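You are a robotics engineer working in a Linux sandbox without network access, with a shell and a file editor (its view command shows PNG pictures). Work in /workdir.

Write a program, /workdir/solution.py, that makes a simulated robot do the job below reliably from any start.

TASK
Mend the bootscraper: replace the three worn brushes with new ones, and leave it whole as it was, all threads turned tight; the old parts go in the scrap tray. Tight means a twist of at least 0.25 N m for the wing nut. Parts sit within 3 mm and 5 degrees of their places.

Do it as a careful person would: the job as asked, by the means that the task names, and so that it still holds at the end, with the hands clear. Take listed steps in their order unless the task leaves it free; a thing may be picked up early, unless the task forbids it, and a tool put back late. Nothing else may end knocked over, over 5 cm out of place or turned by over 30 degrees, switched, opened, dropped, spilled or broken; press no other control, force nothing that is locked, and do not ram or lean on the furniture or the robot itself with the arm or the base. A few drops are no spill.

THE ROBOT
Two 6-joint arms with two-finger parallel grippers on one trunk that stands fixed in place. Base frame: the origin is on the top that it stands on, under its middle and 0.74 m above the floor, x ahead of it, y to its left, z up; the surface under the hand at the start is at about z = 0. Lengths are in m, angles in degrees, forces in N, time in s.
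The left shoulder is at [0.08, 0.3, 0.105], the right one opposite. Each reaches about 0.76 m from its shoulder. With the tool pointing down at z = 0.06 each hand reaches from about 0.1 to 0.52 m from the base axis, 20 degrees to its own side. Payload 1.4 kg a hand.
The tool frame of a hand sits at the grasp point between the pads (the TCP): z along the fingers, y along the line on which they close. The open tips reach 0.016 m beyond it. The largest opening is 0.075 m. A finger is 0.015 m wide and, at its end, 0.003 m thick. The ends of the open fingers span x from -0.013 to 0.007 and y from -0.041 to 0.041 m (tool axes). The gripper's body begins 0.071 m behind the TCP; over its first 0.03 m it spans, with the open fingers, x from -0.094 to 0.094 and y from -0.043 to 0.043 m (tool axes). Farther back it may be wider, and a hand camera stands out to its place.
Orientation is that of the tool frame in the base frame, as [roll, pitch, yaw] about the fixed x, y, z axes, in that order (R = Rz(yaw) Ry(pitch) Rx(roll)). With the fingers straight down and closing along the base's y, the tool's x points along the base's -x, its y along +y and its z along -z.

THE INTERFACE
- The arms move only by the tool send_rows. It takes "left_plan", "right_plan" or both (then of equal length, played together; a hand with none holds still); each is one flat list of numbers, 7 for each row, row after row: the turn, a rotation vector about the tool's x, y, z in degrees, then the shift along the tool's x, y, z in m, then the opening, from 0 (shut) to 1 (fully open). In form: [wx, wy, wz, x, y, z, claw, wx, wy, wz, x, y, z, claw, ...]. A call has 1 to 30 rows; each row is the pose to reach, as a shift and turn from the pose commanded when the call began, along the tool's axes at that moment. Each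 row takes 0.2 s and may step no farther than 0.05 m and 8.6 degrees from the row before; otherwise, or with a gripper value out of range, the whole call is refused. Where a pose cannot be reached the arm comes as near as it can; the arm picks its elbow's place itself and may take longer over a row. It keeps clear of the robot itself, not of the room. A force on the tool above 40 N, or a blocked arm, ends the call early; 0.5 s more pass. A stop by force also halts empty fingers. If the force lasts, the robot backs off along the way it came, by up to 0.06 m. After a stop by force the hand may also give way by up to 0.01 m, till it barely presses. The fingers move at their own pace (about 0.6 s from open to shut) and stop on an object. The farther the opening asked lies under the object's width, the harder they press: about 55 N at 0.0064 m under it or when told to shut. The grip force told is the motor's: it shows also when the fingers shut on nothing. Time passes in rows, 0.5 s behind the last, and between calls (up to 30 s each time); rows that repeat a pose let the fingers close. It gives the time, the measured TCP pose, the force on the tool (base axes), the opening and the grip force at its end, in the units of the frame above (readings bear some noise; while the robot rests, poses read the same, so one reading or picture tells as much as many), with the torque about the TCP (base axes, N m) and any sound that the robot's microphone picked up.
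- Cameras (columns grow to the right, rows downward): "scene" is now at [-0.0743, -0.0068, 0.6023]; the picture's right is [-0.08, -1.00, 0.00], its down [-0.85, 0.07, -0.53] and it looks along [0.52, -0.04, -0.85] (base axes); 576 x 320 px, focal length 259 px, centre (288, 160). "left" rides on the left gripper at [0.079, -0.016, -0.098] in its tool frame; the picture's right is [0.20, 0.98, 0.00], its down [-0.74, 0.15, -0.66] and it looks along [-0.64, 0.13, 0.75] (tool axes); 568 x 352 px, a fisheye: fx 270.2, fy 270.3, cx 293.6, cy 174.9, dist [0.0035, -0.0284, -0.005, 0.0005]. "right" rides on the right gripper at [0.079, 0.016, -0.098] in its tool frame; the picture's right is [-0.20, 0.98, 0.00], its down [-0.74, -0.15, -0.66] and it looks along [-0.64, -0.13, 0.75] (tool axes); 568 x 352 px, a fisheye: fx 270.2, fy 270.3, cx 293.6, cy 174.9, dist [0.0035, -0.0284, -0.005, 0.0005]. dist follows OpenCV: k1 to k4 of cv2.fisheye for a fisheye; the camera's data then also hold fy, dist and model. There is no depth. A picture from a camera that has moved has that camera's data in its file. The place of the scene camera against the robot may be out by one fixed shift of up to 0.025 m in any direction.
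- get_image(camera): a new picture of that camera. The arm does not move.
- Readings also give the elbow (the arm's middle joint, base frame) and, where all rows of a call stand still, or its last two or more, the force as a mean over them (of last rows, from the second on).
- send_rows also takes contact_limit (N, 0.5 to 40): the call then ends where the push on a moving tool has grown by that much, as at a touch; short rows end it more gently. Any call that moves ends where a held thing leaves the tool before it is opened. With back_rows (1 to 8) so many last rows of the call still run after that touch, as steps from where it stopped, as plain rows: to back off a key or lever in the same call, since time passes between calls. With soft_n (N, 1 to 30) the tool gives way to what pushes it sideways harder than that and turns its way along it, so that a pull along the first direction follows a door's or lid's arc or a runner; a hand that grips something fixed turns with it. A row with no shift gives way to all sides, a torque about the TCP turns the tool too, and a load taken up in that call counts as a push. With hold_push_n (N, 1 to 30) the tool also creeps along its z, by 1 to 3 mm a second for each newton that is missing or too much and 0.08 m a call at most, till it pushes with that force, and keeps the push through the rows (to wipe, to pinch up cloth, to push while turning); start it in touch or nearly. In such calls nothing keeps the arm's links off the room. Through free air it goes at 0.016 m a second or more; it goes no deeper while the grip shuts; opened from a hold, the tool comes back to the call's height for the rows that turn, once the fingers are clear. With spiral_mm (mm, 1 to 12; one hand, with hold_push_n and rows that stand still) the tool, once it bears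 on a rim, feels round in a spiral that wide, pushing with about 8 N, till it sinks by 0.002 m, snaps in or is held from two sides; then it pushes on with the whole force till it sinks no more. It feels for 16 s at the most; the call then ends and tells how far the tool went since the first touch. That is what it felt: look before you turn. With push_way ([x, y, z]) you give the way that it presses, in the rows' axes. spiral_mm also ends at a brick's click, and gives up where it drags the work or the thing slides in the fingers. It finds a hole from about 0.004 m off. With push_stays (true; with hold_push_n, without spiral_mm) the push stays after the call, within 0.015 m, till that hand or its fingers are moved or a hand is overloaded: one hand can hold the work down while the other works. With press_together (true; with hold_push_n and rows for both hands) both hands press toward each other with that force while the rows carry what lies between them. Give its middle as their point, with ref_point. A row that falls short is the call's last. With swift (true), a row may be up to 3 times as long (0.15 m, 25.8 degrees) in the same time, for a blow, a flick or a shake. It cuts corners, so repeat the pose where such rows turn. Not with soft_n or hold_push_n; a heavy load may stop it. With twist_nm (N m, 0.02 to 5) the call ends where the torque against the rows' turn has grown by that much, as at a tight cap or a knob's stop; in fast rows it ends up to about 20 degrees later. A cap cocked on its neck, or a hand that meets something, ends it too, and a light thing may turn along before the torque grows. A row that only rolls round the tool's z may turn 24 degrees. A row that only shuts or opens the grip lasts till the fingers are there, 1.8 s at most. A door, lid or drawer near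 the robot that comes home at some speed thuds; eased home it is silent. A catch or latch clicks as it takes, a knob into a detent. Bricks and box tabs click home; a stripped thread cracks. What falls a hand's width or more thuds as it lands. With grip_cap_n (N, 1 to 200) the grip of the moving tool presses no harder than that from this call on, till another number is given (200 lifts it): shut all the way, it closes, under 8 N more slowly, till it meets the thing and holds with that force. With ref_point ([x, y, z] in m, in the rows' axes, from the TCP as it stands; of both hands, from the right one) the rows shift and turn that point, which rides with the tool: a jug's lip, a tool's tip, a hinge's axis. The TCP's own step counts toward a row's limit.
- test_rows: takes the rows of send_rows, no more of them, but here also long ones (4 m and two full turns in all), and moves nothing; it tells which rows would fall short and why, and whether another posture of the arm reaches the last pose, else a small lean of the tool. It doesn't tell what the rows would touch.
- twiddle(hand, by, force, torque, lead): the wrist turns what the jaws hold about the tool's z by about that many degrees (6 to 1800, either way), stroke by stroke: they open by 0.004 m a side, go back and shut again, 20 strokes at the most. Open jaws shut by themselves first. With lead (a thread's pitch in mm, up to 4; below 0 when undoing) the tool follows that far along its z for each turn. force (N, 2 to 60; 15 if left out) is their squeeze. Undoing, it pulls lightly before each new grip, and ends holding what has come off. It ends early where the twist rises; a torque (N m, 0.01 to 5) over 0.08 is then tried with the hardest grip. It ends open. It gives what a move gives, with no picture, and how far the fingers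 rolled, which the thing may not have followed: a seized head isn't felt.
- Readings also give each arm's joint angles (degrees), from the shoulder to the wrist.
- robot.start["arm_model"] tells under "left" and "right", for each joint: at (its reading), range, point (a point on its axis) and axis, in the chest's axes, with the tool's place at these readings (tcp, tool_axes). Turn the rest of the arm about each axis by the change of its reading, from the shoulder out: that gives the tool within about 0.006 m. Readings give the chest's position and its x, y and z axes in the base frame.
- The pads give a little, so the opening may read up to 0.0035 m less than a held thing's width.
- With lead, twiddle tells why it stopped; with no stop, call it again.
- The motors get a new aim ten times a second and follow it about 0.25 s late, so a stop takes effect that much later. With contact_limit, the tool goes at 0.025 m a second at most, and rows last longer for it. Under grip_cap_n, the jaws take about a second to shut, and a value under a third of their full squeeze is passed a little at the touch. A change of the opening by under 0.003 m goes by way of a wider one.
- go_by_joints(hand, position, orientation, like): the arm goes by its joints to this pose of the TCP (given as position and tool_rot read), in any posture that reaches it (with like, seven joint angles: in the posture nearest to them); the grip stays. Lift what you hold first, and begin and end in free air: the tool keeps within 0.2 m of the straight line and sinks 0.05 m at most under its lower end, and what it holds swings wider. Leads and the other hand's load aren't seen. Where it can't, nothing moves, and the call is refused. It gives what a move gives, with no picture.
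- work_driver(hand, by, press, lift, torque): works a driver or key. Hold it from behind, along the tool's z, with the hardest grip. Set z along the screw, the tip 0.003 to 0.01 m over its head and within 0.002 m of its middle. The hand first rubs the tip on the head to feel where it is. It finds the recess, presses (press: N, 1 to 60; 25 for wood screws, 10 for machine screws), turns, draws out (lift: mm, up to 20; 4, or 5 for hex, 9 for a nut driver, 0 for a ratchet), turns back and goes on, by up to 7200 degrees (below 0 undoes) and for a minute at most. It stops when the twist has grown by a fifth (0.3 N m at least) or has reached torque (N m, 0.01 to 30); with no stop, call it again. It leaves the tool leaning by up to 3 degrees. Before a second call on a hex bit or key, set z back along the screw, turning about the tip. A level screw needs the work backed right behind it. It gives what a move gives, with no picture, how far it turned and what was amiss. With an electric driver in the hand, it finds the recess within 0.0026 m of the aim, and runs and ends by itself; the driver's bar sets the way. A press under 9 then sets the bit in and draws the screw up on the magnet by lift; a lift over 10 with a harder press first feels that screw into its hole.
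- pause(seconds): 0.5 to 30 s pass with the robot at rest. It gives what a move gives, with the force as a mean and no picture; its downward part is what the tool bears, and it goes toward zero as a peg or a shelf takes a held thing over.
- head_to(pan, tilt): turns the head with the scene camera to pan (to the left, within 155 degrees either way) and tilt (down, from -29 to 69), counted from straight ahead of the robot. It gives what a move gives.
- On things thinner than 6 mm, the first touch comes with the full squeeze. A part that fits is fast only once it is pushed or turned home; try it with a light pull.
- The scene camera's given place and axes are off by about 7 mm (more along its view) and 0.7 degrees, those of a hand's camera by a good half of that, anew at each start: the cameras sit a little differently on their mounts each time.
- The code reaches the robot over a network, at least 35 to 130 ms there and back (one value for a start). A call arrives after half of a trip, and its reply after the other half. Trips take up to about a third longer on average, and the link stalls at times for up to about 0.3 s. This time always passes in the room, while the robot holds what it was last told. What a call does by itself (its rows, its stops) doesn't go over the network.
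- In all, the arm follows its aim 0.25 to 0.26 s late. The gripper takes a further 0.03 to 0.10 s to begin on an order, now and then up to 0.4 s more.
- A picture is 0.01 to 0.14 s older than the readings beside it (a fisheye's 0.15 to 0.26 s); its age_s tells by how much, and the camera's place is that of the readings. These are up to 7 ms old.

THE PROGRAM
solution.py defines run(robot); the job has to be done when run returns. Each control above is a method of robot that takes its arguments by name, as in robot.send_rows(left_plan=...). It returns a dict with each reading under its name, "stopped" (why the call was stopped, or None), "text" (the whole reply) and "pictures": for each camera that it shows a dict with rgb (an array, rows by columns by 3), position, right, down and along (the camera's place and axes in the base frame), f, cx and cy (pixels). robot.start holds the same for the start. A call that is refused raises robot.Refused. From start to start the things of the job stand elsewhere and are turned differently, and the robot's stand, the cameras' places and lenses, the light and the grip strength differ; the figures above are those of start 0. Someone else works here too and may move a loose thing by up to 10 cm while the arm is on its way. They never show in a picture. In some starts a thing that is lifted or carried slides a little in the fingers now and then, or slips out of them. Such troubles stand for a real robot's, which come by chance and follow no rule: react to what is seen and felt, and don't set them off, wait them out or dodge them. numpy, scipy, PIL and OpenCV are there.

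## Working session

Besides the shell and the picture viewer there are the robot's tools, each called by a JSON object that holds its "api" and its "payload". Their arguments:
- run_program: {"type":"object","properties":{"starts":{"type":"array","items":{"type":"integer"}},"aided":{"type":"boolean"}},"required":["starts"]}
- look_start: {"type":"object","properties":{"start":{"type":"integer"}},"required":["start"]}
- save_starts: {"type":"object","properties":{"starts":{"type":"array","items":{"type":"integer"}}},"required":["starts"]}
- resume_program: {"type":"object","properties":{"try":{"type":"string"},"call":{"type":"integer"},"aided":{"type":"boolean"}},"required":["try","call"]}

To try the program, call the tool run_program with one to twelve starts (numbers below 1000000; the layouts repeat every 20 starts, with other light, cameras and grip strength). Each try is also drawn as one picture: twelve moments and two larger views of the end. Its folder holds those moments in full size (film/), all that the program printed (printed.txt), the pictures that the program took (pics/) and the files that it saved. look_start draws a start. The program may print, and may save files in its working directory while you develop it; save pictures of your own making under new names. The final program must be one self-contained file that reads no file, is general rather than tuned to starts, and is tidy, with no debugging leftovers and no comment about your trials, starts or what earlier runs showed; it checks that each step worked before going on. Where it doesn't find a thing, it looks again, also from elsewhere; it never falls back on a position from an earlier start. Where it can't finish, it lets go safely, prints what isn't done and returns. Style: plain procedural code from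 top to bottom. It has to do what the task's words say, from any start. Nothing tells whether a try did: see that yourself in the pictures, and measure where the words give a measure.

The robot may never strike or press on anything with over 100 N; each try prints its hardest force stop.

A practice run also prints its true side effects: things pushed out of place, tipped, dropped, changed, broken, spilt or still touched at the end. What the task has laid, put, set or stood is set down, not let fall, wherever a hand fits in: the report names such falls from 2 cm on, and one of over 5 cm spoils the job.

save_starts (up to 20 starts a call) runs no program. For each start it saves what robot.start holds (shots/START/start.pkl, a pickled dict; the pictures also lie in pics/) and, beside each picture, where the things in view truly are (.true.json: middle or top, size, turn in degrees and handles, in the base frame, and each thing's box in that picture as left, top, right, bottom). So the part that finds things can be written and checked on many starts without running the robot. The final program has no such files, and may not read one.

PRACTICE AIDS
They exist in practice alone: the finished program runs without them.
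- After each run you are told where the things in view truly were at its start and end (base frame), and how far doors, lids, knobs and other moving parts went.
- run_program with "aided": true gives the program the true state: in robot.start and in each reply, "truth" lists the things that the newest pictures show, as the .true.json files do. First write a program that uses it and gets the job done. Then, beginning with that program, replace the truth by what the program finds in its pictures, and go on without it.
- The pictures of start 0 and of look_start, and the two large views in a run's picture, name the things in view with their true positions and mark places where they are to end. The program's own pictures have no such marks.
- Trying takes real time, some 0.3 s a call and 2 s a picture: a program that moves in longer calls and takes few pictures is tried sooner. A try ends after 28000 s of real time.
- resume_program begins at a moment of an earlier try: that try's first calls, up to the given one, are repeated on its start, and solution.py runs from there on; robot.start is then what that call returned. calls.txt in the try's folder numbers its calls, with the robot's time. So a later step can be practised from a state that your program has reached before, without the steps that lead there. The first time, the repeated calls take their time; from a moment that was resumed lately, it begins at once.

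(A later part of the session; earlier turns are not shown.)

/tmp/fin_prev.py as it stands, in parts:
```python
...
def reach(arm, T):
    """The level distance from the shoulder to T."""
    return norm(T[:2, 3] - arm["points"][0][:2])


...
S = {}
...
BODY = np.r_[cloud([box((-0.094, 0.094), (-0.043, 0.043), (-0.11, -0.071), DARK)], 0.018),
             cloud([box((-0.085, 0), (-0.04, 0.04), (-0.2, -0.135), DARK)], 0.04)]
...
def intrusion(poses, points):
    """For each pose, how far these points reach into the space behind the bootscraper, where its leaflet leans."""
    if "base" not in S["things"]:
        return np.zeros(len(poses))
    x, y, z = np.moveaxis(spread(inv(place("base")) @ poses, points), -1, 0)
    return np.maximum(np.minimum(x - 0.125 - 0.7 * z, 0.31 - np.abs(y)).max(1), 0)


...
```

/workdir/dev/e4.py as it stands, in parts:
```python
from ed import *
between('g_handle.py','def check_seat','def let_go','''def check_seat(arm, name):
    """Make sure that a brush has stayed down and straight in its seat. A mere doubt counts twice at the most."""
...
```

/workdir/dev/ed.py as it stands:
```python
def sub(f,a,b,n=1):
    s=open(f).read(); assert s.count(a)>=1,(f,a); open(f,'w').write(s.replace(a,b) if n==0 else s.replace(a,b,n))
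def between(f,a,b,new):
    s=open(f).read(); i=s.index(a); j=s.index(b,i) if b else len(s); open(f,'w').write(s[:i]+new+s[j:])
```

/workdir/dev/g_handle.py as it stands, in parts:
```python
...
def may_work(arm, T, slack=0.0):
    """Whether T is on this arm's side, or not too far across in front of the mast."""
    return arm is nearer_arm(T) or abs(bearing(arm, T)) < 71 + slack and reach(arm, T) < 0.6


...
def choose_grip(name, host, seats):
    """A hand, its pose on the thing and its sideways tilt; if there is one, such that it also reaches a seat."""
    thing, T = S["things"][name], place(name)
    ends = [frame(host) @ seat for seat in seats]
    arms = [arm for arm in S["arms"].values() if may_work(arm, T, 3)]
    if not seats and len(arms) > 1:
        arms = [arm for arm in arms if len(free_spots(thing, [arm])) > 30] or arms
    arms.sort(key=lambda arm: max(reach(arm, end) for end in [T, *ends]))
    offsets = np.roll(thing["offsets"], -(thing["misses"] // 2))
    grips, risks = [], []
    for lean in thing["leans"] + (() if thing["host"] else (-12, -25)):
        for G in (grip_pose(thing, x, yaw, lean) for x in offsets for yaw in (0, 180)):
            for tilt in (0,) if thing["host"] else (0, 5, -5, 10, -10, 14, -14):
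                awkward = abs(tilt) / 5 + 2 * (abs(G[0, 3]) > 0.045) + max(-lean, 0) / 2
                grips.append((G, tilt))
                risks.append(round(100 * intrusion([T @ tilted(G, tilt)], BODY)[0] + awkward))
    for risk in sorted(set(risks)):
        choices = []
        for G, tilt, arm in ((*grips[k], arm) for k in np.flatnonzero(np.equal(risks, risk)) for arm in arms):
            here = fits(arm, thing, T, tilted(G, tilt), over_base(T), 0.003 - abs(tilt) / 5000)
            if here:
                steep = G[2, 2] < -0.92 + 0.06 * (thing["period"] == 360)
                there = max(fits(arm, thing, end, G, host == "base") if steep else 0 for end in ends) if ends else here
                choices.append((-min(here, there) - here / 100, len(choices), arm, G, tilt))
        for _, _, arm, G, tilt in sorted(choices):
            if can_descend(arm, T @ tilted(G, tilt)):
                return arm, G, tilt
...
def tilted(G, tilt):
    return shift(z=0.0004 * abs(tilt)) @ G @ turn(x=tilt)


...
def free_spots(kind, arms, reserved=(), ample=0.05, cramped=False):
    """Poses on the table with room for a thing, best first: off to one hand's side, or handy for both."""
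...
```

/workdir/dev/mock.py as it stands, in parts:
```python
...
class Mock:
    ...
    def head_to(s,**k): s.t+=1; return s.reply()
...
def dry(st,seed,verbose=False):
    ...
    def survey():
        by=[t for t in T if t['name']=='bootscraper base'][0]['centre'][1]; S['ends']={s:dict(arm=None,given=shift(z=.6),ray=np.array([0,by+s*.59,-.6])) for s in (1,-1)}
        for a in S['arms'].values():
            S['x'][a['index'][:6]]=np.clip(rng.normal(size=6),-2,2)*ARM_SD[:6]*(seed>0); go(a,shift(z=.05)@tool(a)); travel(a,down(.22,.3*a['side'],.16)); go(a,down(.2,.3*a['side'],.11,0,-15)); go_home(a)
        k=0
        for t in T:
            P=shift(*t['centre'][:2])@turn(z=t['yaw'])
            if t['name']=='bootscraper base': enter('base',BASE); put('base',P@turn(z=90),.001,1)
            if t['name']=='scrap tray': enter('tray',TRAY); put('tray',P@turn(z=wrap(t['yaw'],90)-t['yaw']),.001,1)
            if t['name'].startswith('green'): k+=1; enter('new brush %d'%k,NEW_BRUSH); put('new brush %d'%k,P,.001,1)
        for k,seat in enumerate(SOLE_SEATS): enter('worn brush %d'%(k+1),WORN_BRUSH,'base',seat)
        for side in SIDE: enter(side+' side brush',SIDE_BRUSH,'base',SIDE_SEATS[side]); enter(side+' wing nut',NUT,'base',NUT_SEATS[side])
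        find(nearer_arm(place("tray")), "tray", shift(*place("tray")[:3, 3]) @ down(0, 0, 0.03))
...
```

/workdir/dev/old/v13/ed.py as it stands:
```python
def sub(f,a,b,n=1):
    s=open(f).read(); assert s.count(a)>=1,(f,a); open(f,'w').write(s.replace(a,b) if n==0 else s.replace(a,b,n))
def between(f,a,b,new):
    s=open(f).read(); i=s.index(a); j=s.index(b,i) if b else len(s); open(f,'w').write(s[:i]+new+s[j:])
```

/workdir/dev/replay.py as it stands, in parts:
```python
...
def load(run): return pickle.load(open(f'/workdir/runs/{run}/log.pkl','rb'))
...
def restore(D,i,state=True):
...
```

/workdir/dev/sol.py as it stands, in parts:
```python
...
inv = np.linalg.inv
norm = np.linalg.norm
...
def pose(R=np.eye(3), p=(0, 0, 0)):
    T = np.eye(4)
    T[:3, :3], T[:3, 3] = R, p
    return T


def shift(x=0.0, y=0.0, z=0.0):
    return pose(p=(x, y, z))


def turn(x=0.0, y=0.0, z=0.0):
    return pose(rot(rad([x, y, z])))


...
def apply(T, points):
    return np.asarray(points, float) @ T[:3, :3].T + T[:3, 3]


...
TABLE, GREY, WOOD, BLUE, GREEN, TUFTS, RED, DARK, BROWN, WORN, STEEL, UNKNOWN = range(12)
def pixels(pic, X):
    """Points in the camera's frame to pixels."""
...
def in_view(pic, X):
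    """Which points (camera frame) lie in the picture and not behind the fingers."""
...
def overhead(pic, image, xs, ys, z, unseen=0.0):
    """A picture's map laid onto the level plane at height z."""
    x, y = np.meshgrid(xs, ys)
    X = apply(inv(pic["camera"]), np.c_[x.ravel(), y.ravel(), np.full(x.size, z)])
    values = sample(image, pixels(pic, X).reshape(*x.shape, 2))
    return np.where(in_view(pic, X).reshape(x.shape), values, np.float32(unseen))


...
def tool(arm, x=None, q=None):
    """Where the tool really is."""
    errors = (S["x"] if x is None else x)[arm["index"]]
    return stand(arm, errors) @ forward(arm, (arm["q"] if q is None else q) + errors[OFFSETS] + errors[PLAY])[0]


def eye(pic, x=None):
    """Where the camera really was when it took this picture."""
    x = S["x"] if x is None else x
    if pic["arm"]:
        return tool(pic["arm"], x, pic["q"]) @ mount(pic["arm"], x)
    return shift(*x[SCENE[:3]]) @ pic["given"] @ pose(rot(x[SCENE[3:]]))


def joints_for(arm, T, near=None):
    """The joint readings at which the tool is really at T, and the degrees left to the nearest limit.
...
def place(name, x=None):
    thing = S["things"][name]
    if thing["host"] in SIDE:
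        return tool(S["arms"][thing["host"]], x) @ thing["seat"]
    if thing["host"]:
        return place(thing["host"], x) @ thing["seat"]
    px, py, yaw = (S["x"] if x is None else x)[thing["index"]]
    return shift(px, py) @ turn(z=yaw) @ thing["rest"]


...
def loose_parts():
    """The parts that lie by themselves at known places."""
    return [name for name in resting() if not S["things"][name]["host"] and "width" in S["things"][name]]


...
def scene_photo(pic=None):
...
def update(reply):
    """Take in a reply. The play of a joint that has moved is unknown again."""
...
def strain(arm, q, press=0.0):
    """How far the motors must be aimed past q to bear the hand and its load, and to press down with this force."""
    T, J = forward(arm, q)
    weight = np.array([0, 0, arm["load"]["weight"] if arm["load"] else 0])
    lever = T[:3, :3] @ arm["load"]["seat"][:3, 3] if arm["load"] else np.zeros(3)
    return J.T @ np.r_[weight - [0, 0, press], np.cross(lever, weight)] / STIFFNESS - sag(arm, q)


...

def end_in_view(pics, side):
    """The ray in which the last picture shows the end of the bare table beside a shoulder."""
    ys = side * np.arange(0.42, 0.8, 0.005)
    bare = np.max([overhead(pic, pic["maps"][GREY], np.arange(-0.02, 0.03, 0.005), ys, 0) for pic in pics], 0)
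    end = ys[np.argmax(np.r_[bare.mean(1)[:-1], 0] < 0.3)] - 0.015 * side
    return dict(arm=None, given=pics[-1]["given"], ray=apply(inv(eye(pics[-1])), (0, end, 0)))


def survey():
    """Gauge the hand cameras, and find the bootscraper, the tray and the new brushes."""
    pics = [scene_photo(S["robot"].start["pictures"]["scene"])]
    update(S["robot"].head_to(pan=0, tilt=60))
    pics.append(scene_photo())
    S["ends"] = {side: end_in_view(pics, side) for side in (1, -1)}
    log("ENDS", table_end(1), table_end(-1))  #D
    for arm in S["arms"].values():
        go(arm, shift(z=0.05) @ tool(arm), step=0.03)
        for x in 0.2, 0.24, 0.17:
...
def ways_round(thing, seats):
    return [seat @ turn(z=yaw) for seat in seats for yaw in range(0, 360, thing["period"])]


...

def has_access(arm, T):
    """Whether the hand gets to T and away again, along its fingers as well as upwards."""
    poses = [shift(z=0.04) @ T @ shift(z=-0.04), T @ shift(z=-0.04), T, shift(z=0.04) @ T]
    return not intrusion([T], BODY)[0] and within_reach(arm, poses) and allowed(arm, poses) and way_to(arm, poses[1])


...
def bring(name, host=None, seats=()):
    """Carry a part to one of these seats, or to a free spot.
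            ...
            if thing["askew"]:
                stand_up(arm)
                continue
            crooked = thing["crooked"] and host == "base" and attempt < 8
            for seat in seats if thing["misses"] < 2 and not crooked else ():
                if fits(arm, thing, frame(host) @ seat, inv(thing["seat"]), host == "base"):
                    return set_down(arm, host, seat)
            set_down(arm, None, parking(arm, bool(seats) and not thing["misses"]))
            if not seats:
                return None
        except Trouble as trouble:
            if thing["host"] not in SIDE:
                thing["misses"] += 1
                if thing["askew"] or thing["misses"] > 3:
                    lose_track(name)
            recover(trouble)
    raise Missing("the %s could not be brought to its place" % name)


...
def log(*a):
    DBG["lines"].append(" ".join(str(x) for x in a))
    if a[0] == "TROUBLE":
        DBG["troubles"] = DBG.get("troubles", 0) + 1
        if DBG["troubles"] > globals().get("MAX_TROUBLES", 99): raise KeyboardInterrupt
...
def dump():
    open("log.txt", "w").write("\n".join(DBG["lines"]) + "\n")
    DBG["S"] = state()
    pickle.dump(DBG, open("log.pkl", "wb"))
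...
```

```bash
cd /workdir/dev; python3 - <<'E'
import glob,re,collections,numpy as np,pickle
d=collections.defaultdict(list)
for f in glob.glob('/workdir/runs/0[12]*_start*/log.txt'):
    st=int(f.split('start')[1].split('/')[0].split('_')[0])
    for l in open(f):
        if l.startswith('ENDS') and '{' not in l: d[st%20].append([float(v) for v in l.split()[1:3]]); break
for k in sorted(d): a=np.array(d[k]); print(k,len(a),a.mean(0).round(3),a.min(0).round(3),a.max(0).round(3))
pickle.dump({k:np.median(v,0) for k,v in d.items()},open('/workdir/dev/ends.pkl','wb'))
from ed import *
between('g_handle.py','    arms = [arm for arm in S["arms"].values() if may_work(arm, T, 3)]','    offsets = np.roll','''    arms = [arm for arm in S["arms"].values() if may_work(arm, T, 3)]
    arms.sort(key=lambda arm: max(reach(arm, end) for end in [T, *ends]))
    cramped = [not seats and len(arms) > 1 and len(free_spots(thing, [arm])) <= 30 for arm in arms]
''')
sub('g_handle.py','''                grips.append((G, tilt))
                risks.append(round(100 * intrusion([T @ tilted(G, tilt)], BODY)[0] + awkward))
''','''                risk = round(100 * intrusion([T @ tilted(G, tilt)], BODY)[0] + awkward)
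                grips += [(G, tilt, arm) for arm in arms]
                risks += [risk + 100 * lacks_room for lacks_room in cramped]
''')
sub('g_handle.py','''for G, tilt, arm in ((*grips[k], arm) for k in np.flatnonzero(np.equal(risks, risk)) for arm in arms):''','''for G, tilt, arm in (grips[k] for k in np.flatnonzero(np.equal(risks, risk))):''')
sub('g_handle.py','''    """A hand, its pose on the thing and its sideways tilt; if there is one, such that it also reaches a seat."""''','''    """A hand, its pose on the thing and its sideways tilt; if there is one, such that it also reaches a seat.

    For a part that is to be put aside, a hand with little room on its side of the table comes last."""''')
E
sed -n 52,88p g_handle.py
```

```text
0 3 [ 0.48  -0.708] [ 0.475 -0.72 ] [ 0.485 -0.7  ]
1 3 [ 0.487 -0.698] [ 0.475 -0.705] [ 0.495 -0.69 ]
2 4 [ 0.594 -0.594] [ 0.585 -0.605] [ 0.6   -0.585]
3 6 [ 0.784 -0.406] [ 0.78 -0.41] [ 0.785 -0.405]
4 5 [ 0.694 -0.499] [ 0.675 -0.52 ] [ 0.725 -0.46 ]
5 4 [ 0.54  -0.649] [ 0.525 -0.675] [ 0.575 -0.635]
6 1 [ 0.47  -0.715] [ 0.47  -0.715] [ 0.47  -0.715]
7 4 [ 0.553 -0.638] [ 0.545 -0.65 ] [ 0.56  -0.625]
8 4 [ 0.781 -0.41 ] [ 0.775 -0.425] [ 0.785 -0.405]
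9 1 [ 0.595 -0.6  ] [ 0.595 -0.6  ] [ 0.595 -0.6  ]
10 3 [ 0.495 -0.685] [ 0.49  -0.705] [ 0.5   -0.675]
11 2 [ 0.582 -0.6  ] [ 0.57  -0.615] [ 0.595 -0.585]
12 6 [ 0.69  -0.509] [ 0.67  -0.535] [ 0.715 -0.48 ]
13 7 [ 0.49  -0.692] [ 0.48 -0.73] [ 0.505 -0.64 ]
14 2 [ 0.48 -0.71] [ 0.48 -0.71] [ 0.48 -0.71]
15 4 [ 0.501 -0.671] [ 0.485 -0.705] [ 0.52 -0.6 ]
16 2 [ 0.503 -0.653] [ 0.5  -0.68] [ 0.505 -0.625]
17 3 [ 0.552 -0.653] [ 0.545 -0.655] [ 0.565 -0.65 ]
18 2 [ 0.532 -0.655] [ 0.53 -0.67] [ 0.535 -0.64 ]
19 5 [ 0.48  -0.685] [ 0.46  -0.715] [ 0.495 -0.595]
    """A hand, its pose on the thing and its sideways tilt; if there is one, such that it also reaches a seat.

    For a part that is to be put aside, a hand with little room on its side of the table comes last."""
    thing, T = S["things"][name], place(name)
    ends = [frame(host) @ seat for seat in seats]
    arms = [arm for arm in S["arms"].values() if may_work(arm, T, 3)]
    arms.sort(key=lambda arm: max(reach(arm, end) for end in [T, *ends]))
    cramped = [not seats and len(arms) > 1 and len(free_spots(thing, [arm])) <= 30 for arm in arms]
    offsets = np.roll(thing["offsets"], -(thing["misses"] // 2))
    grips, risks = [], []
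    for lean in thing["leans"] + (() if thing["host"] else (-12, -25)):
        for G in (grip_pose(thing, x, yaw, lean) for x in offsets for yaw in (0, 180)):
            for tilt in (0,) if thing["host"] else (0, 5, -5, 10, -10, 14, -14):
                awkward = abs(tilt) / 5 + 2 * (abs(G[0, 3]) > 0.045) + max(-lean, 0) / 2
                risk = round(100 * intrusion([T @ tilted(G, tilt)], BODY)[0] + awkward)
                grips += [(G, tilt, arm) for arm in arms]
                risks += [risk + 100 * lacks_room for lacks_room in cramped]
    for risk in sorted(set(risks)):
        choices = []
        for G, tilt, arm in (grips[k] for k in np.flatnonzero(np.equal(risks, risk))):
            here = fits(arm, thing, T, tilted(G, tilt), over_base(T), 0.003 - abs(tilt) / 5000)
            if here:
                steep = G[2, 2] < -0.92 + 0.06 * (thing["period"] == 360)
                there = max(fits(arm, thing, end, G, host == "base") if steep else 0 for end in ends) if ends else here
                choices.append((-min(here, there) - here / 100, len(choices), arm, G, tilt))
        for _, _, arm, G, tilt in sorted(choices):
            if can_descend(arm, T @ tilted(G, tilt)):
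                return arm, G, tilt
    for arm in S["arms"].values():
        go_home(arm)
    if thing["misses"]:
        lose_track(name)
    raise Trouble("no hand can take hold of the %s" % name)


def tilted(G, tilt):
    return shift(z=0.0004 * abs(tilt)) @ G @ turn(x=tilt)
```

```bash
cd /workdir/dev; cat a_geom.py b_vision.py c_parts.py c_arm.py d_track.py e_move.py f_find.py f_search.py g_handle.py h_job.py x5.py z_debug.py > sol.py; cat t_ends.py; grep -n "^def overhead" -A14 b_vision.py; grep -n "^def classify" -A40 b_vision.py; cat > t_199b.py <<'E'
from replay import *
ims=[]
for run in sys.argv[1:]:
    D=load(run); pics=[restore(D,i) for i in (0,1)]
    ys=-np.arange(0.42,0.8,0.005)
    for pic in pics:
        b=overhead(pic,pic['maps'][GREY],np.arange(-0.02,0.03,0.005),ys,0).mean(1)
        print(run,''.join(str(min(int(10*v),9)) for v in b))
        im=pic['rgb'][...,::-1].copy() 
        for x in (-.02,.03):
            for p in pixels(pic,np.c_[np.full(len(ys),x),ys,0*ys])[::4]: cv2.circle(im,tuple(np.int32(p)),1,(0,0,255),-1)
        ims.append(im)
cv2.imwrite('/workdir/pics/m.png',np.vstack([np.hstack(ims[i:i+2]) for i in range(0,len(ims),2)]))
E
python3 t_199b.py 028_start199 028_start200
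```

```text
from replay import *
import re
for r in sorted(glob.glob('../runs/01[5-8]*')):
    try: D=load(r.split('/')[-1])
    except Exception: continue
    if not D['pics'] or D['pics'][0]['arm']: continue
    m=re.search(r'base \[(\S+), (\S+)\]','\n'.join(D['lines']))
    if not m: continue
    by=float(m.group(2))
    p0=restore(D,0); p1=restore(D,1)
    out=[]
    for k in (3,4,8):
        c=[c for c in D['checks'] if c[0]==k]
        if not c: continue
        S.update(pickle.loads(zlib.decompress(c[0][2])))
        e0=S['ends']; 
        for p in p0,p1: p['camera']=eye(p)
        e1={n:table_end([p0,p1],s) for n,s in SIDE.items()}
        out.append('shift %5.0f re %4.0f %4.0f'%(1000*S['x'][SCENE[1]],1000*(e1['left']-by-.6),-1000*(e1['right']-by+.6)))
    if out: print(r[-11:],'by %.3f'%by,'raw %4.0f %4.0f |'%(1000*(e0['left']-by-.6),-1000*(e0['right']-by+.6)),' | '.join(out))
245:def overhead(pic, image, xs, ys, z, unseen=0.0):
246-    """A picture's map laid onto the level plane at height z."""
247-    x, y = np.meshgrid(xs, ys)
248-    X = apply(inv(pic["camera"]), np.c_[x.ravel(), y.ravel(), np.full(x.size, z)])
249-    values = sample(image, pixels(pic, X).reshape(*x.shape, 2))
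250-    return np.where(in_view(pic, X).reshape(x.shape), values, np.float32(unseen))
251-
252-
253-def ticks(span, cell):
254-    return cell * np.arange(-int(span / cell), int(span / cell) + 1)
255-
256-
257-def sweep(image, kernel):
258-    return cv2.filter2D(image, -1, kernel.astype(np.float32), borderType=cv2.BORDER_CONSTANT)
259-
30:def classify(pic):
31-    """Add soft colour maps to a picture, balanced so that the table is grey."""
32-    img = cv2.GaussianBlur(pic["rgb"].astype(np.float32), (0, 0), 0.7)
33-    logs = np.log(img + 6)
34-    a, b, light = logs[..., 0] - logs[..., 1], logs[..., 2] - logs[..., 1], img.mean(2)
35-    bright = light > np.percentile(light, 65)
36-    grey = bright & (np.abs(a + 0.1) < 0.2) & (np.abs(b + 0.04) < 0.12)
37-    grey = grey if grey.sum() > 500 else bright
38-    counts, a_bins, b_bins = np.histogram2d(a[grey], b[grey], bins=(70, 60), range=((-0.35, 0.35), (-0.3, 0.3)))
39-    i, j = np.unravel_index(cv2.GaussianBlur(counts, (0, 0), 2).argmax(), counts.shape)
40-    a, b, light = a - a_bins[i] - 0.005, b - b_bins[j] - 0.005, light / np.median(light[grey])
41-    tan, off_tan = 0.45 * a - 0.89 * b, 0.89 * a + 0.45 * b
42-    maps = {WOOD: expit((tan - 0.17) / 0.035) * expit((0.3 - off_tan) / 0.05) * expit((off_tan + 0.22) / 0.05),
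43-            BLUE: expit((b - 0.27) / 0.05) * expit(-(a + 0.03) / 0.05),
44-            GREEN: expit((-a - 0.4) / 0.07) * expit((-b - 0.1) / 0.07),
45-            RED: expit((a - 0.5) / 0.07) * expit((b + 0.25) / 0.05)}
46-    plain = np.prod([1 - m for m in maps.values()], 0)
47-    maps[DARK] = plain * expit((0.58 - light) / 0.06)
48-    maps[TABLE] = plain - maps[DARK]
49-    maps[GREY] = expit((0.085 - np.hypot(a, b)) / 0.01)
50-    maps[BROWN] = expit((tan - 0.075) / 0.018) * (1 - maps[RED]) * (1 - maps[GREEN])
51-    maps[WORN] = np.maximum(maps[BROWN], plain * expit((0.45 - light) / 0.05))
52-    a, b = (cv2.GaussianBlur(v, (0, 0), 0.8) for v in (a, b))
53-    unusual = np.hypot(*(v - cv2.medianBlur(np.uint8(np.clip(250 * v + 128, 0, 255)), 61) / 250 + 0.51 for v in (a, b)))
54-    maps[STEEL] = (expit((unusual - 0.03) / 0.006) * expit((0.15 - np.hypot(a, b - 0.08)) / 0.015)
55-                   * expit((b - 0.5 * a + 0.02) / 0.015) * expit((light - 0.3) / 0.03))
56-    maps[TUFTS] = np.log(maps[GREEN] * img[..., 1] + 20)
57-    pic.update(img=img, hidden=np.zeros(light.shape, bool), maps={k: m.astype(np.float32) for k, m in maps.items()})
58-    return pic
59-
60-
61-def sample(image, uv):
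62-    uv = uv.astype(np.float32)
63-    return cv2.remap(image, uv[..., 0], uv[..., 1], cv2.INTER_LINEAR, borderMode=cv2.BORDER_REPLICATE)
64-
65-
66-def sample_maps(pic, colours, uv, blur=0):
67-    values = np.zeros(uv.shape[:2], np.float32)
68-    for colour in np.unique(colours):
69-        image = cv2.GaussianBlur(pic["maps"][colour], (0, 0), blur) if blur else pic["maps"][colour]
70-        values[colours == colour] = sample(image, uv[colours == colour])
028_start199 33333333333334444444444444455555555432100000000000000000000000000000000000000
028_start199 99999999999999999999999999999999999753200000000000000000000000000000000000000
028_start200 99999999999999999999999999999999999999999999999999999999991000000000000000000
028_start200 99999999999999999999999999999999999999999999999999999999997000000000000000000
```

View /workdir/pics/m.png

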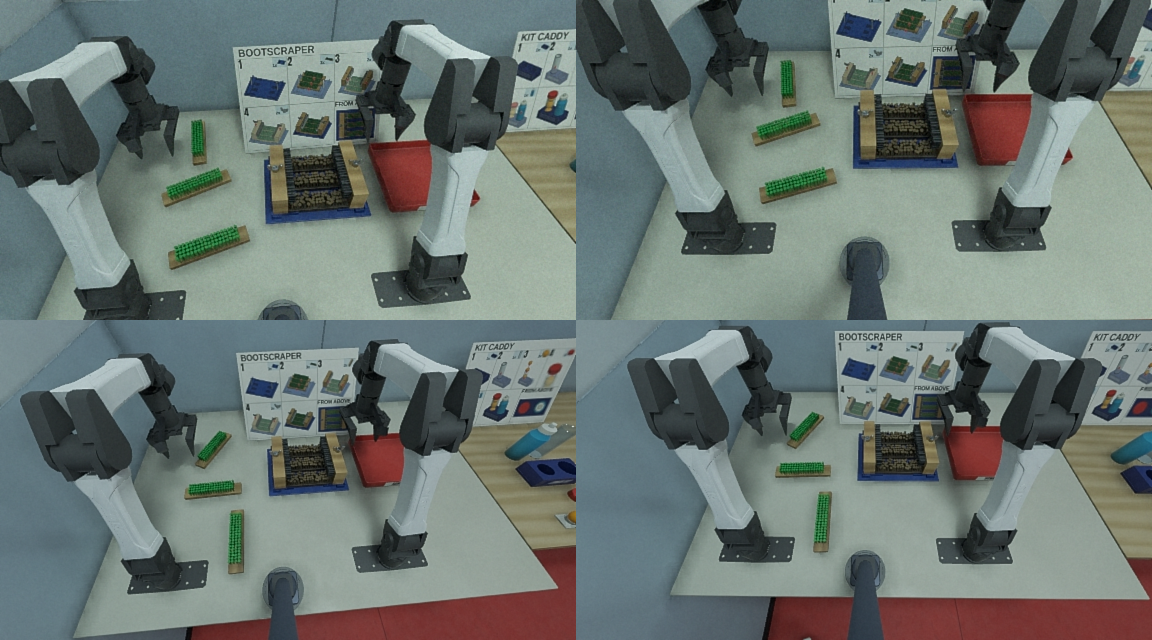

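```bash
cd /workdir/dev; grep -n "^def in_view" -A8 b_vision.py; grep -n "^def scene_photo" -A14 d_track.py; grep -n "^def eye" -A10 d_track.py; python3 - <<'E'
from ed import *
between('f_find.py','def end_in_view(pics, side):','def survey():','''def end_in_view(pics, side):
    """The ray in which the last picture shows the end of the bare table beside a shoulder.

    If the table runs on out of the pictures, the head turns to that side for one more."""
    ys = side * np.arange(0.42, 0.8, 0.005)
    bare = np.max([overhead(pic, pic["maps"][GREY], np.arange(-0.02, 0.03, 0.005), ys, 0) for pic in pics], 0)
    end = ys[np.argmax(np.r_[bare.mean(1)[:-1], 0] < 0.3)] - 0.015 * side
    rays = apply(inv(eye(pics[-1])), [(0, end, 0), (0, end + 0.05 * side, 0)])
    if len(pics) > 2 or in_view(pics[-1], rays).all():
        return dict(arm=None, given=pics[-1]["given"], ray=rays[0])
    update(S["robot"].head_to(pan=40 * side, tilt=60))
    aside = scene_photo()
    update(S["robot"].head_to(pan=0, tilt=60))
    return end_in_view([*pics, aside], side)


''')
sub('mock.py',"ray=np.array([0,by+s*.59,-.6]))","ray=np.array([0,by+s*.59+shake[s],-.6]))")
sub('mock.py',"    def survey():\n","    shake={s:rng.uniform(-.02,.02)*(seed>1) for s in (1,-1)}; shake[-1]+=float(os.environ.get('SHORT',0)); off=np.r_[rng.normal(size=2)*.005*(seed>1),0]\n    def survey():\n")
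sub('mock.py',"P=shift(*t['centre'][:2])@turn(z=t['yaw'])","P=shift(*off)@shift(*t['centre'][:2])@turn(z=t['yaw'])")
E
echo "MAX_TROUBLES=14
LAST_STEP=1" > x10.py; ./build.sh x10.py; cat a_geom.py b_vision.py c_parts.py c_arm.py d_track.py e_move.py f_find.py f_search.py g_handle.py h_job.py x5.py z_debug.py > sol.py; (SHORT=0.11 OMP_NUM_THREADS=1 nice python3 mock.py 2 19 15 > /tmp/short.txt 2>&1 &) ; python3 - <<'E'
import glob,json,collections,pickle
d=collections.defaultdict(list)
for f in sorted(glob.glob('/workdir/runs/02[1-8]_start*/log.pkl')):
    pass
import os
for f in sorted(glob.glob('/workdir/runs/02[1-8]_start*/pics/*scene.json')):
    st=int(f.split('start')[1].split('/')[0])
    if not d[st]: d[st]=json.load(open(f))
print(sorted((round(v.get('f',0)),k,k%20) for k,v in d.items()))
E
```

```text
74:def in_view(pic, X):
75-    """Which points (camera frame) lie in the picture and not behind the fingers."""
76-    uv = pixels(pic, X)
77-    height, width = pic["hidden"].shape
78-    ok = (uv[:, 0] > 4) & (uv[:, 0] < width - 5) & (uv[:, 1] > 4) & (uv[:, 1] < height - 5) & (X[:, 2] > 0.005)
79-    ok[ok] = ~pic["hidden"][uv[ok, 1].astype(int), uv[ok, 0].astype(int)]
80-    return ok
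81-
82-
158:def scene_photo(pic=None):
159-    pic = classify(dict(pic or S["robot"].get_image(camera="scene")["pictures"]["scene"]))
160-    u, _, vt = np.linalg.svd(np.c_[pic["right"], pic["down"], pic["along"]])
161-    pic.update(arm=None, index=SCENE, given=pose(u @ vt, pic["position"]))
162-    pic["camera"] = eye(pic)
163-    note_photo(pic)  #D
164-    return pic
165-
166-
167-def masked(arm, pic, opening, load):
168-    """A picture from this hand's camera, with the hand itself and this load masked out."""
169-    hidden = np.zeros(pic["rgb"].shape[:2], np.uint8)
170-    solids = [finger_points(hull, opening, side) for hull in FINGER_HULLS for side in (-1, 1)]
171-    for points in solids + [apply(load["seat"], cloud([b])) for b in (load["boxes"] if load else [])]:
172-        uv = pixels(pic, apply(inv(mount(arm)), points))
55:def eye(pic, x=None):
56-    """Where the camera really was when it took this picture."""
57-    x = S["x"] if x is None else x
58-    if pic["arm"]:
59-        return tool(pic["arm"], x, pic["q"]) @ mount(pic["arm"], x)
60-    return shift(*x[SCENE[:3]]) @ pic["given"] @ pose(rot(x[SCENE[3:]]))
61-
62-
63-def joints_for(arm, T, near=None):
64-    """The joint readings at which the tool is really at T, and the degrees left to the nearest limit.
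65-
[(192, 179, 19), (194, 138, 18), (194, 175, 15), (194, 183, 3), (195, 152, 12), (195, 193, 13), (197, 143, 3), (197, 161, 1), (198, 162, 2), (198, 167, 7), (199, 120, 0), (199, 124, 4), (201, 135, 15), (203, 182, 2), (204, 147, 7), (204, 164, 4), (206, 128, 8), (206, 137, 17), (206, 160, 0), (207, 178, 18), (209, 126, 6), (209, 200, 0), (211, 168, 8), (212, 180, 0), (213, 145, 5), (213, 173, 13), (213, 174, 14), (214, 177, 17), (217, 132, 12), (221, 155, 15), (224, 196, 16), (226, 153, 13), (226, 203, 3), (227, 129, 9), (227, 163, 3), (227, 192, 12), (232, 165, 5), (234, 172, 12), (236, 157, 17), (236, 181, 1), (238, 166, 6), (240, 202, 2), (242, 133, 13), (242, 139, 19), (244, 158, 18), (244, 213, 13), (246, 144, 4), (246, 170, 10), (248, 176, 16), (249, 136, 16), (249, 169, 9), (250, 185, 5), (252, 131, 11), (254, 141, 1), (255, 184, 4), (257, 187, 7), (258, 134, 14), (258, 171, 11), (258, 188, 8), (259, 150, 10), (262, 123, 3), (262, 199, 19), (263, 142, 2), (266, 159, 19)]
```

{"api": "run_program", "payload": {"starts": [199,188,134], "aided": true}}

```text
start 199: the program ran to its end; ended at 31 s after 22 calls; force stops 0; side effects: none; picture: runs/029_start199/film.png
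truly, at the start (base frame, m): green sole brush middle [0.183, 0.159, 0.019], turned 107.0 degrees; green sole brush middle [0.355, 0.212, 0.019], turned -68.0 degrees; green sole brush middle [0.532, 0.23, 0.019], turned -171.0 degrees; black side brush middle [0.335, -0.022, 0.054], turned 90.0 degrees; black side brush middle [0.335, -0.193, 0.054], turned -90.0 degrees; wing nut middle [0.335, -0.006, 0.097], turned -90.0 degrees; wing nut middle [0.335, -0.209, 0.097], turned -90.0 degrees; worn brush middle [0.273, -0.108, 0.027], turned -90.0 degrees; worn brush middle [0.335, -0.108, 0.027], turned -90.0 degrees; worn brush middle [0.397, -0.108, 0.027], turned -90.0 degrees; scrap top [0.345, -0.408, 0.004], turned -90.0 degrees; scrap tray middle [0.345, -0.408, 0.018], turned -90.0 degrees; bootscraper base middle [0.335, -0.108, 0.05], turned -90.0 degrees; leaflet middle [0.573, -0.125, 0.133], turned -88.0 degrees
truly, at the end (base frame, m): green sole brush middle [0.183, 0.159, 0.019], turned 107.0 degrees; green sole brush middle [0.355, 0.212, 0.019], turned -68.0 degrees; green sole brush middle [0.532, 0.23, 0.019], turned -171.0 degrees; black side brush middle [0.335, -0.022, 0.054], turned 90.0 degrees; black side brush middle [0.335, -0.193, 0.054], turned -90.0 degrees; wing nut middle [0.335, -0.006, 0.097], turned -90.0 degrees; wing nut middle [0.335, -0.209, 0.097], turned -90.0 degrees; worn brush middle [0.273, -0.108, 0.027], turned -90.0 degrees; worn brush middle [0.335, -0.108, 0.027], turned -90.0 degrees; worn brush middle [0.397, -0.108, 0.027], turned -90.0 degrees; scrap top [0.345, -0.408, 0.004], turned -90.0 degrees; scrap tray middle [0.345, -0.408, 0.018], turned -90.0 degrees; bootscraper base middle [0.335, -0.108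, 0.05], turned -90.0 degrees; leaflet middle [0.573, -0.125, 0.133], turned -88.0 degrees

start 188: the program ran to its end; ended at 32 s after 24 calls; force stops 0; side effects: none; picture: runs/029_start188/film.png
truly, at the start (base frame, m): green sole brush middle [0.164, 0.496, 0.019], turned 64.0 degrees; green sole brush middle [0.327, 0.456, 0.019], turned -101.0 degrees; green sole brush middle [0.452, 0.489, 0.019], turned -85.0 degrees; black side brush middle [0.385, 0.278, 0.054], turned 90.0 degrees; black side brush middle [0.385, 0.107, 0.054], turned -90.0 degrees; wing nut middle [0.385, 0.294, 0.097], turned -90.0 degrees; wing nut middle [0.385, 0.091, 0.097], turned -90.0 degrees; worn brush middle [0.323, 0.192, 0.027], turned -90.0 degrees; worn brush middle [0.385, 0.192, 0.027], turned -90.0 degrees; worn brush middle [0.447, 0.192, 0.027], turned -90.0 degrees; scrap top [0.395, -0.108, 0.004], turned -90.0 degrees; bootscraper base middle [0.385, 0.192, 0.05], turned -90.0 degrees; scrap tray middle [0.395, -0.108, 0.018], turned -90.0 degrees; leaflet middle [0.627, 0.269, 0.133], turned -91.0 degrees; drinks bottle middle [0.38, -0.598, 0.077], turned -90.0 degrees; kit caddy middle [0.28, -0.642, 0.023], turned -90.0 degrees
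truly, at the end (base frame, m): green sole brush middle [0.164, 0.496, 0.019], turned 64.0 degrees; green sole brush middle [0.327, 0.456, 0.019], turned -101.0 degrees; green sole brush middle [0.452, 0.489, 0.019], turned -85.0 degrees; black side brush middle [0.385, 0.278, 0.054], turned 90.0 degrees; black side brush middle [0.385, 0.107, 0.054], turned -90.0 degrees; wing nut middle [0.385, 0.294, 0.097], turned -90.0 degrees; wing nut middle [0.385, 0.091, 0.097], turned -90.0 degrees; worn brush middle [0.323, 0.192, 0.027], turned -90.0 degrees; worn brush middle [0.385, 0.192, 0.027], turned -90.0 degrees; worn brush middle [0.447, 0.192, 0.027], turned -90.0 degrees; scrap top [0.395, -0.108, 0.004], turned -90.0 degrees; scrap tray middle [0.395, -0.108, 0.018], turned -90.0 degrees; bootscraper base middle [0.385, 0.192, 0.05], turned -90.0 degrees; drinks bottle middle [0.38, -0.598, 0.077], turned -90.0 degrees; table tennis ball middle [0.115, -0.588, 0.028], turned 90.0 degrees; kit caddy middle [0.28, -0.642, 0.023], turned -90.0 degrees
Trying again: the right arm was held up on its way

start 134: the program ran to its end; ended at 30 s after 22 calls; force stops 0; side effects: none; picture: runs/029_start134/film.png
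truly, at the start (base frame, m): green sole brush middle [0.195, 0.166, 0.019], turned 55.0 degrees; green sole brush middle [0.343, 0.154, 0.019], turned -96.0 degrees; green sole brush middle [0.528, 0.107, 0.019], turned -17.0 degrees; black side brush middle [0.385, -0.022, 0.054], turned 90.0 degrees; black side brush middle [0.385, -0.193, 0.054], turned -90.0 degrees; wing nut middle [0.385, -0.006, 0.097], turned -90.0 degrees; wing nut middle [0.385, -0.209, 0.097], turned -90.0 degrees; worn brush middle [0.323, -0.108, 0.027], turned -90.0 degrees; worn brush middle [0.385, -0.108, 0.027], turned -90.0 degrees; worn brush middle [0.447, -0.108, 0.027], turned -90.0 degrees; scrap top [0.395, -0.408, 0.004], turned -90.0 degrees; scrap tray middle [0.395, -0.408, 0.018], turned -90.0 degrees; bootscraper base middle [0.385, -0.108, 0.05], turned -90.0 degrees; leaflet middle [0.632, -0.217, 0.133], turned -89.0 degrees
truly, at the end (base frame, m): green sole brush middle [0.195, 0.166, 0.019], turned 55.0 degrees; green sole brush middle [0.343, 0.154, 0.019], turned -96.0 degrees; green sole brush middle [0.528, 0.107, 0.019], turned -17.0 degrees; black side brush middle [0.385, -0.022, 0.054], turned 90.0 degrees; black side brush middle [0.385, -0.193, 0.054], turned -90.0 degrees; wing nut middle [0.385, -0.006, 0.097], turned -90.0 degrees; wing nut middle [0.385, -0.209, 0.097], turned -90.0 degrees; worn brush middle [0.323, -0.108, 0.027], turned -90.0 degrees; worn brush middle [0.385, -0.108, 0.027], turned -90.0 degrees; worn brush middle [0.447, -0.108, 0.027], turned -90.0 degrees; scrap top [0.395, -0.408, 0.004], turned -90.0 degrees; scrap tray middle [0.395, -0.408, 0.018], turned -90.0 degrees; bootscraper base middle [0.385, -0.108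, 0.05], turned -90.0 degrees; leaflet middle [0.632, -0.217, 0.133], turned -89.0 degrees
```

```bash
cd /workdir/dev; cp old/v13/fin_run026.py ../solution.py; grep ENDS ../runs/029_*/log.txt; grep ENDS ../runs/028_start188/log.txt; cat /tmp/short.txt | cut -c1-400; cat ../runs/029_start188/log.txt | sed 's/lag \[[^]]*\]//; s/  */ /g' | cut -c1-330 | tail -42; echo; sed -n 1,62p ../runs/028_start188/log.txt | sed 's/lag \[[^]]*\]//; s/  */ /g' | cut -c1-230 | tail -24
```

```text
../runs/029_start134/log.txt:ENDS 0.4800000000000002 -0.7100000000000002
../runs/029_start188/log.txt:ENDS 0.7850000000000003 -0.405
../runs/029_start199/log.txt:ENDS 0.48500000000000004 -0.7050000000000001
ENDS 0.7850000000000003 -0.40499999999999997
Done: the new brushes are in, both wing nuts are tight, and the worn brushes are in the tray.
start 19 t 584 cpu 40 leaf 19 elbow 6 q2 46 lack [-0.0, -0.0, -0.0] close [1, 3, 3] | rs:r15 ls:l15 wb:r10 wb:r10 wb:r10 nb:l10 nb:r10 nb:l20 nb:l30 ls:l15 rs:r15 rw:r10 lw:l10 rw(10,-12) rs(10,-50) lw(28,18) ls(30,42) nb(18,0) []
Stopped, because the new brush 1 could not be brought to its place. Not done: the new brush 1 is not on the base; the new brush 2 is not on the base; the new brush 3 is not on the base; the left side brush is not on the base; the right side brush is not on the base; the left wing nut is not tightened; the right wing nut is not tightened.
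start 15 t 378 cpu 46 leaf 26 elbow 1 q2 54 lack [-0.0, -0.0, -0.0] close [5, 6, 6] | rs:r15 ls:l20 wb:r10 wb:r10 wb:r10 nb:l10 nb:l10 nb:l10 nb:l10 nb:l10 nb:l10 nb:l10 nb:l10 nb:l10 nb:l10 nb:l10 nb:l10 nb:l10 nb:l10 nb:l10 nb:l10 rw(16,-14) rs(10,-50) lw(16,-6)! ls(32,36) nb(28,20)! nb(28,20)! nb(28,20)! nb(28,20)! nb(28,20)! nb(28,20)! nb(28,20)! nb(28,20)! nb(28,20)! nb(28,20)! nb(28,20)! nb(
 travel cost 1.49 top 150 lack 0 rows 10
t13 c11 l [198.6 439.8 151.1] yaw 45.5 z [-0.1 0.1] F [ 1.8 -0.2 -0.3] Mz 0.03 gap 74.9 0.0 
t14 c12 r [ 412.2 -295.6 174.9] yaw -0.1 z [8.6 0.5] F [5.6 0.2 0.4] Mz -0.01 gap 74.9 0.1 
 off [15.8 0.1 -1.4] [ 0.1 -8.7 0. ]
 travel cost 0.75 top 160 lack 0 rows 7
t17 c13 r [ 217.9 -300.6 159.5] yaw 0.0 z [-0.2 0.2] F [ 1.4 1.1 -0.4] Mz 0.0 gap 74.9 0.1 
t18 c14 r [ 199.6 -299.7 109.6] yaw -0.2 z [-14.7 0. ] F [-0.2 -0.5 1.1] Mz -0.01 gap 74.9 0.0 
 off [-0.4 0.3 -0.4] [-0. -0.1 -0.2]
PHOTO 4 right
 fit 0.95 surprise 1.3 [-1.5 1.2 -1.4] [ 0.2 -0.1 -0.1]
 travel cost 0.00 top 150 lack 0 rows 3
t20 c17 r [ 199.3 -300.3 149.8] yaw 0.3 z [-0.2 -0. ] F [ 0.1 -1.2 -1.7] Mz -0.02 gap 74.9 0.1 
PHOTO 5 scene
 spots [('0.55', array([375., 194., 0.]), -2), ('0.21', array([-242., 217., 0.]), 14), ('0.20', array([-246., -116., 0.]), -30), ('0.20', array([-246., -76., 0.]), 30), ('0.20', array([-260., -40., 0.]), -30)]
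 spots [('0.73', array([ 384., -108., 0.]), -1), ('0.46', array([-179., 270., 0.]), -1), ('0.39', array([-179., 145., 0.]), -1), ('0.38', array([-179., -139., 0.]), -1), ('0.37', array([-179., 194., 0.]), -1)]
 spots [('0.93', array([159., 509., 0.]), 62), ('0.89', array([326., 464., 0.]), 78), ('0.85', array([452., 496., 0.]), -86)]
 spots [('0.32', array([378., 194., 0.]), -2)]
 fit 1.00 surprise 0.0 [-0. 0. 0.] [-0. -0. 0.]
 see base
 fit 0.96 surprise 1.3 [-3.7 -0.4 6.2] [0.4 0. 1.5]
 spots [('0.70', array([ 387., -108., 0.]), -1)]
 fit 1.00 surprise 0.0 [0. 0. 0.] [ 0. 0. -0.]
 see tray
 fit 0.92 surprise 9.3 [-9. -2.3 3.8] [-1.1 2.2 -0.6]
 spots []
 spots [('0.89', array([326., 467., 0.]), 78)]
 fit 1.00 surprise 0.0 [0. 0. 0.] [ 0. -0. -0.]
 see new brush 2
 fit 0.95 surprise 1.1 [-10.1 0.6 -0.2] [-0. 0. 0.]
 spots [('0.88', array([452., 496., 0.]), -86)]
 fit 1.00 surprise 0.0 [0. 0. 0.] [ 0. -0. -0.]
 see new brush 3
 fit 1.00 surprise 0.4 [ 5.5 -2.9 0.1] [-0. 0. 0.]
 lookouts 3 [('0.7', array([-40., -0., 80.]), 0), ('0.9', array([-80., 0., 80.]), 0)]
 TEST [ 342. -106. 110.] every row is in reach
 travel cost 1.50 top 125 lack 0 rows 9
t28 c20 r [355.7 -98.4 106.1] yaw 0.5 z [-5.2 2.5] F [-1.7 -2.8 -0.9] Mz 0.05 gap 74.9 0.0 
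t30 c21 r [ 304.3 -223.5 108.8] yaw 0.3 z [-0.5 -0.1] F [3.4 1.3 2. ] Mz -0.02 gap 74.9 0.0 
TROUBLE the right arm was held up on its way
t31 c22 r [ 303.6 -223.8 108.6] yaw 0.3 z [-0.6 -0.1] F [2.7 1.3 0. ] Mz 0.0 gap 74.9 0.0 {'grip_cap_n': 200} 
t32 c23 r [ 303.5 -224.9 133.7] yaw 0.2 z [-0.6 -0.1] F [-1.7 0.3 -2.5] Mz -0.06 gap 74.9 0.0 
 off [-0.1 -1.1 0.1] [ 0. 0. -0.1]

 spots []
 spots [('0.89', array([326., 467., 0.]), 78)]
 fit 1.00 surprise 0.0 [0. 0. 0.] [-0. -0. -0.]
 see new brush 2
 fit 0.90 surprise 1.1 [-10.2 0.2 -0.3] [-0. 0. -0.4]
 spots [('0.89', array([452., 496., 0.]), -86)]
 fit 1.00 surprise 0.0 [0. 0. 0.] [-0. 0. 0.]
 see new brush 3
 fit 1.00 surprise 0.4 [ 5.4 -3.1 0. ] [-0. 0. 0.]
 lookouts 3 [('0.7', array([-40., -0., 80.]), 0), ('0.9', array([-80., 0., 80.]), 0)]
 TEST [ 342. -105. 110.] every row is in reach
 travel cost 1.51 top 125 lack 0 rows 9
t24 c17 r [354.2 -98.6 106.3] yaw 0.5 z [-5.3 2.3] F [-3.9 -2.7 -1.9] Mz 0.03 gap 74.9 0.1 
PHOTO 5 right
 see tray
 fit 0.78 surprise 4.8 [11.7 17.2 4.3] [ 4.8 -1.1 2.8]
 fit 0.79 surprise 4.7 [11.6 17.1 4.4] [ 4.9 -1. 2.8]
STEP 2 call 19 take_off_nut ('right',) cpu 7
 travel cost 1.54 top 150 lack 0 rows 10
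t29 c20 r [ 198.2 -301. 149.8] yaw 0.4 z [-0.6 -0.2] F [ 0. 0.4 -1.3] Mz 0.0 gap 74.9 0.1 
 lookouts 89 [('2.5', array([-40., -70., 40.]), 29), ('2.5', array([ -0., -70., 40.]), 29)]
 TEST [316. 57. 146.] every row is in reach
 travel cost 0.88 top 146 lack 0 rows 13
t34 c22 l [314. 57.4 146.4] yaw -2.7 z [-4. -4.8] F [-5.3 4. -2.4] Mz -0.03 gap 74.9 0.1 
```

```bash
cd /workdir/dev; grep -h "^t28\|^t30" ../runs/029_start188/log.txt | cut -c1-250; grep -c "held up" ../runs/02[1-8]_start*/printed.txt | grep -v ":0"; grep -n "^def loose_parts" -A4 *.py | head -6; python3 - <<'E'
from ed import *
sub('g_handle.py','''def has_access(arm, T):''','''def clear_middle(name):
    """Move the part aside that lies nearest to where one hand would leave this one for the other."""
    near = {other: norm(place(other)[:2, 3] - (0.18, 0)) for other in loose_parts() if other != name}
    if min(near.values(), default=1) < 0.2:
        bring(min(near, key=near.get))


def has_access(arm, T):''')
sub('g_handle.py','''    thing = S["things"][name]
    seats = ways_round(thing, seats)
''','''    thing, stops = S["things"][name], 0
    seats = ways_round(thing, seats)
''')
sub('g_handle.py','''            if not seats:
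                return None
''','''            if not seats:
                return None
            stops += 1
            if stops % 3 == 0:
                clear_middle(name)
''')
E
cat a_geom.py b_vision.py c_parts.py c_arm.py d_track.py e_move.py f_find.py f_search.py g_handle.py h_job.py x5.py z_debug.py > sol.py; (SHORT=0.11 OMP_NUM_THREADS=1 python3 mock.py 2 15 > /tmp/short.txt 2>&1 &); cat > t_lag2.py <<'E'
from replay import *
D=load('029_start188'); S.update(pickle.loads(D['S'])); a=S['arms']['right']
m=[m for m in D['moves'] if abs(m['t']-28)<1][0]
print(m['q'],m['qs'],tool(a,q=m['q'])[:3,3],tool(a,q=m['qs'])[:3,3],m['read'][:3,3],m['sent'][:3,3])
T=shift(.342,-.106,.110)@pose(m['tool'][:3,:3]); print(joints_for(a,T), strain(a,m['q']), a['range'])
E
python3 t_lag2.py; sleep 60; cut -c1-400 /tmp/short.txt
```

```text
t28 c20 r [355.7 -98.4 106.1] yaw 0.5 z [-5.2  2.5] lag [-0.2 -0.6  0.4 -4.3  0.7 -0.3] F [-1.7 -2.8 -0.9] Mz 0.05 gap 74.9 0.0   
t30 c21 r [ 304.3 -223.5  108.8] yaw 0.3 z [-0.5 -0.1] lag [ 0.2  0.8 -0.5  0.3 -0.4  0.3] F [3.4 1.3 2. ] Mz -0.02 gap 74.9 0.0   
../runs/021_start128/printed.txt:1
d_track.py:113:def loose_parts():
d_track.py-114-    """The parts that lie by themselves at known places."""
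d_track.py-115-    return [name for name in resting() if not S["things"][name]["host"] and "width" in S["things"][name]]
d_track.py-116-
d_track.py-117-
--
[28.423 31.695 69.151 82.39  84.86  27.923] [28.661 32.283 68.775 86.698 84.161 28.262] [ 0.356 -0.098  0.106] [ 0.34  -0.103  0.109] [ 0.357 -0.098  0.107] [ 0.342 -0.103  0.11 ]
(array([28.398, 27.714, 74.327, 81.196, 84.862, 27.898]), np.float64(6.803850551510067)) [ 0.     0.     0.     0.197 -0.112  0.   ] [[-148.  173.]
 [ -88.  118.]
 [   2.  175.]
 [ -88.   88.]
 [   2.  178.]
 [-118.  118.]]
Stopped, because the new brush 1 could not be brought to its place. Not done: the new brush 1 is not on the base; the new brush 2 is not on the base; the new brush 3 is not on the base; the left side brush is not on the base; the right side brush is not on the base; the left wing nut is not tightened; the right wing nut is not tightened.
start 15 t 491 cpu 58 leaf 26 elbow 1 q2 54 lack [-0.0, -0.0, -0.0] close [5, 6, 6] | rs:r15 ls:l20 wb:r10 wb:r10 wb:r10 nb:l10 nb:l10 nb:l10 lw:r10 nb:l10 nb:l10 nb:l10 lw:r10 nb:l10 nb:l10 nb:l10 lw:r10 nb:l10 nb:l10 nb:l10 lw:r10 nb:l10 nb:l10 nb:l10 lw:r10 nb:l10 rw(16,-14) rs(10,-50) lw(16,-6)! ls(32,36) nb(28,20)! nb(28,20)! nb(28,20)! lw(16,-6)! nb(28,20)! nb(28,20)! nb(28,20)! lw(16,-6)! n
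```

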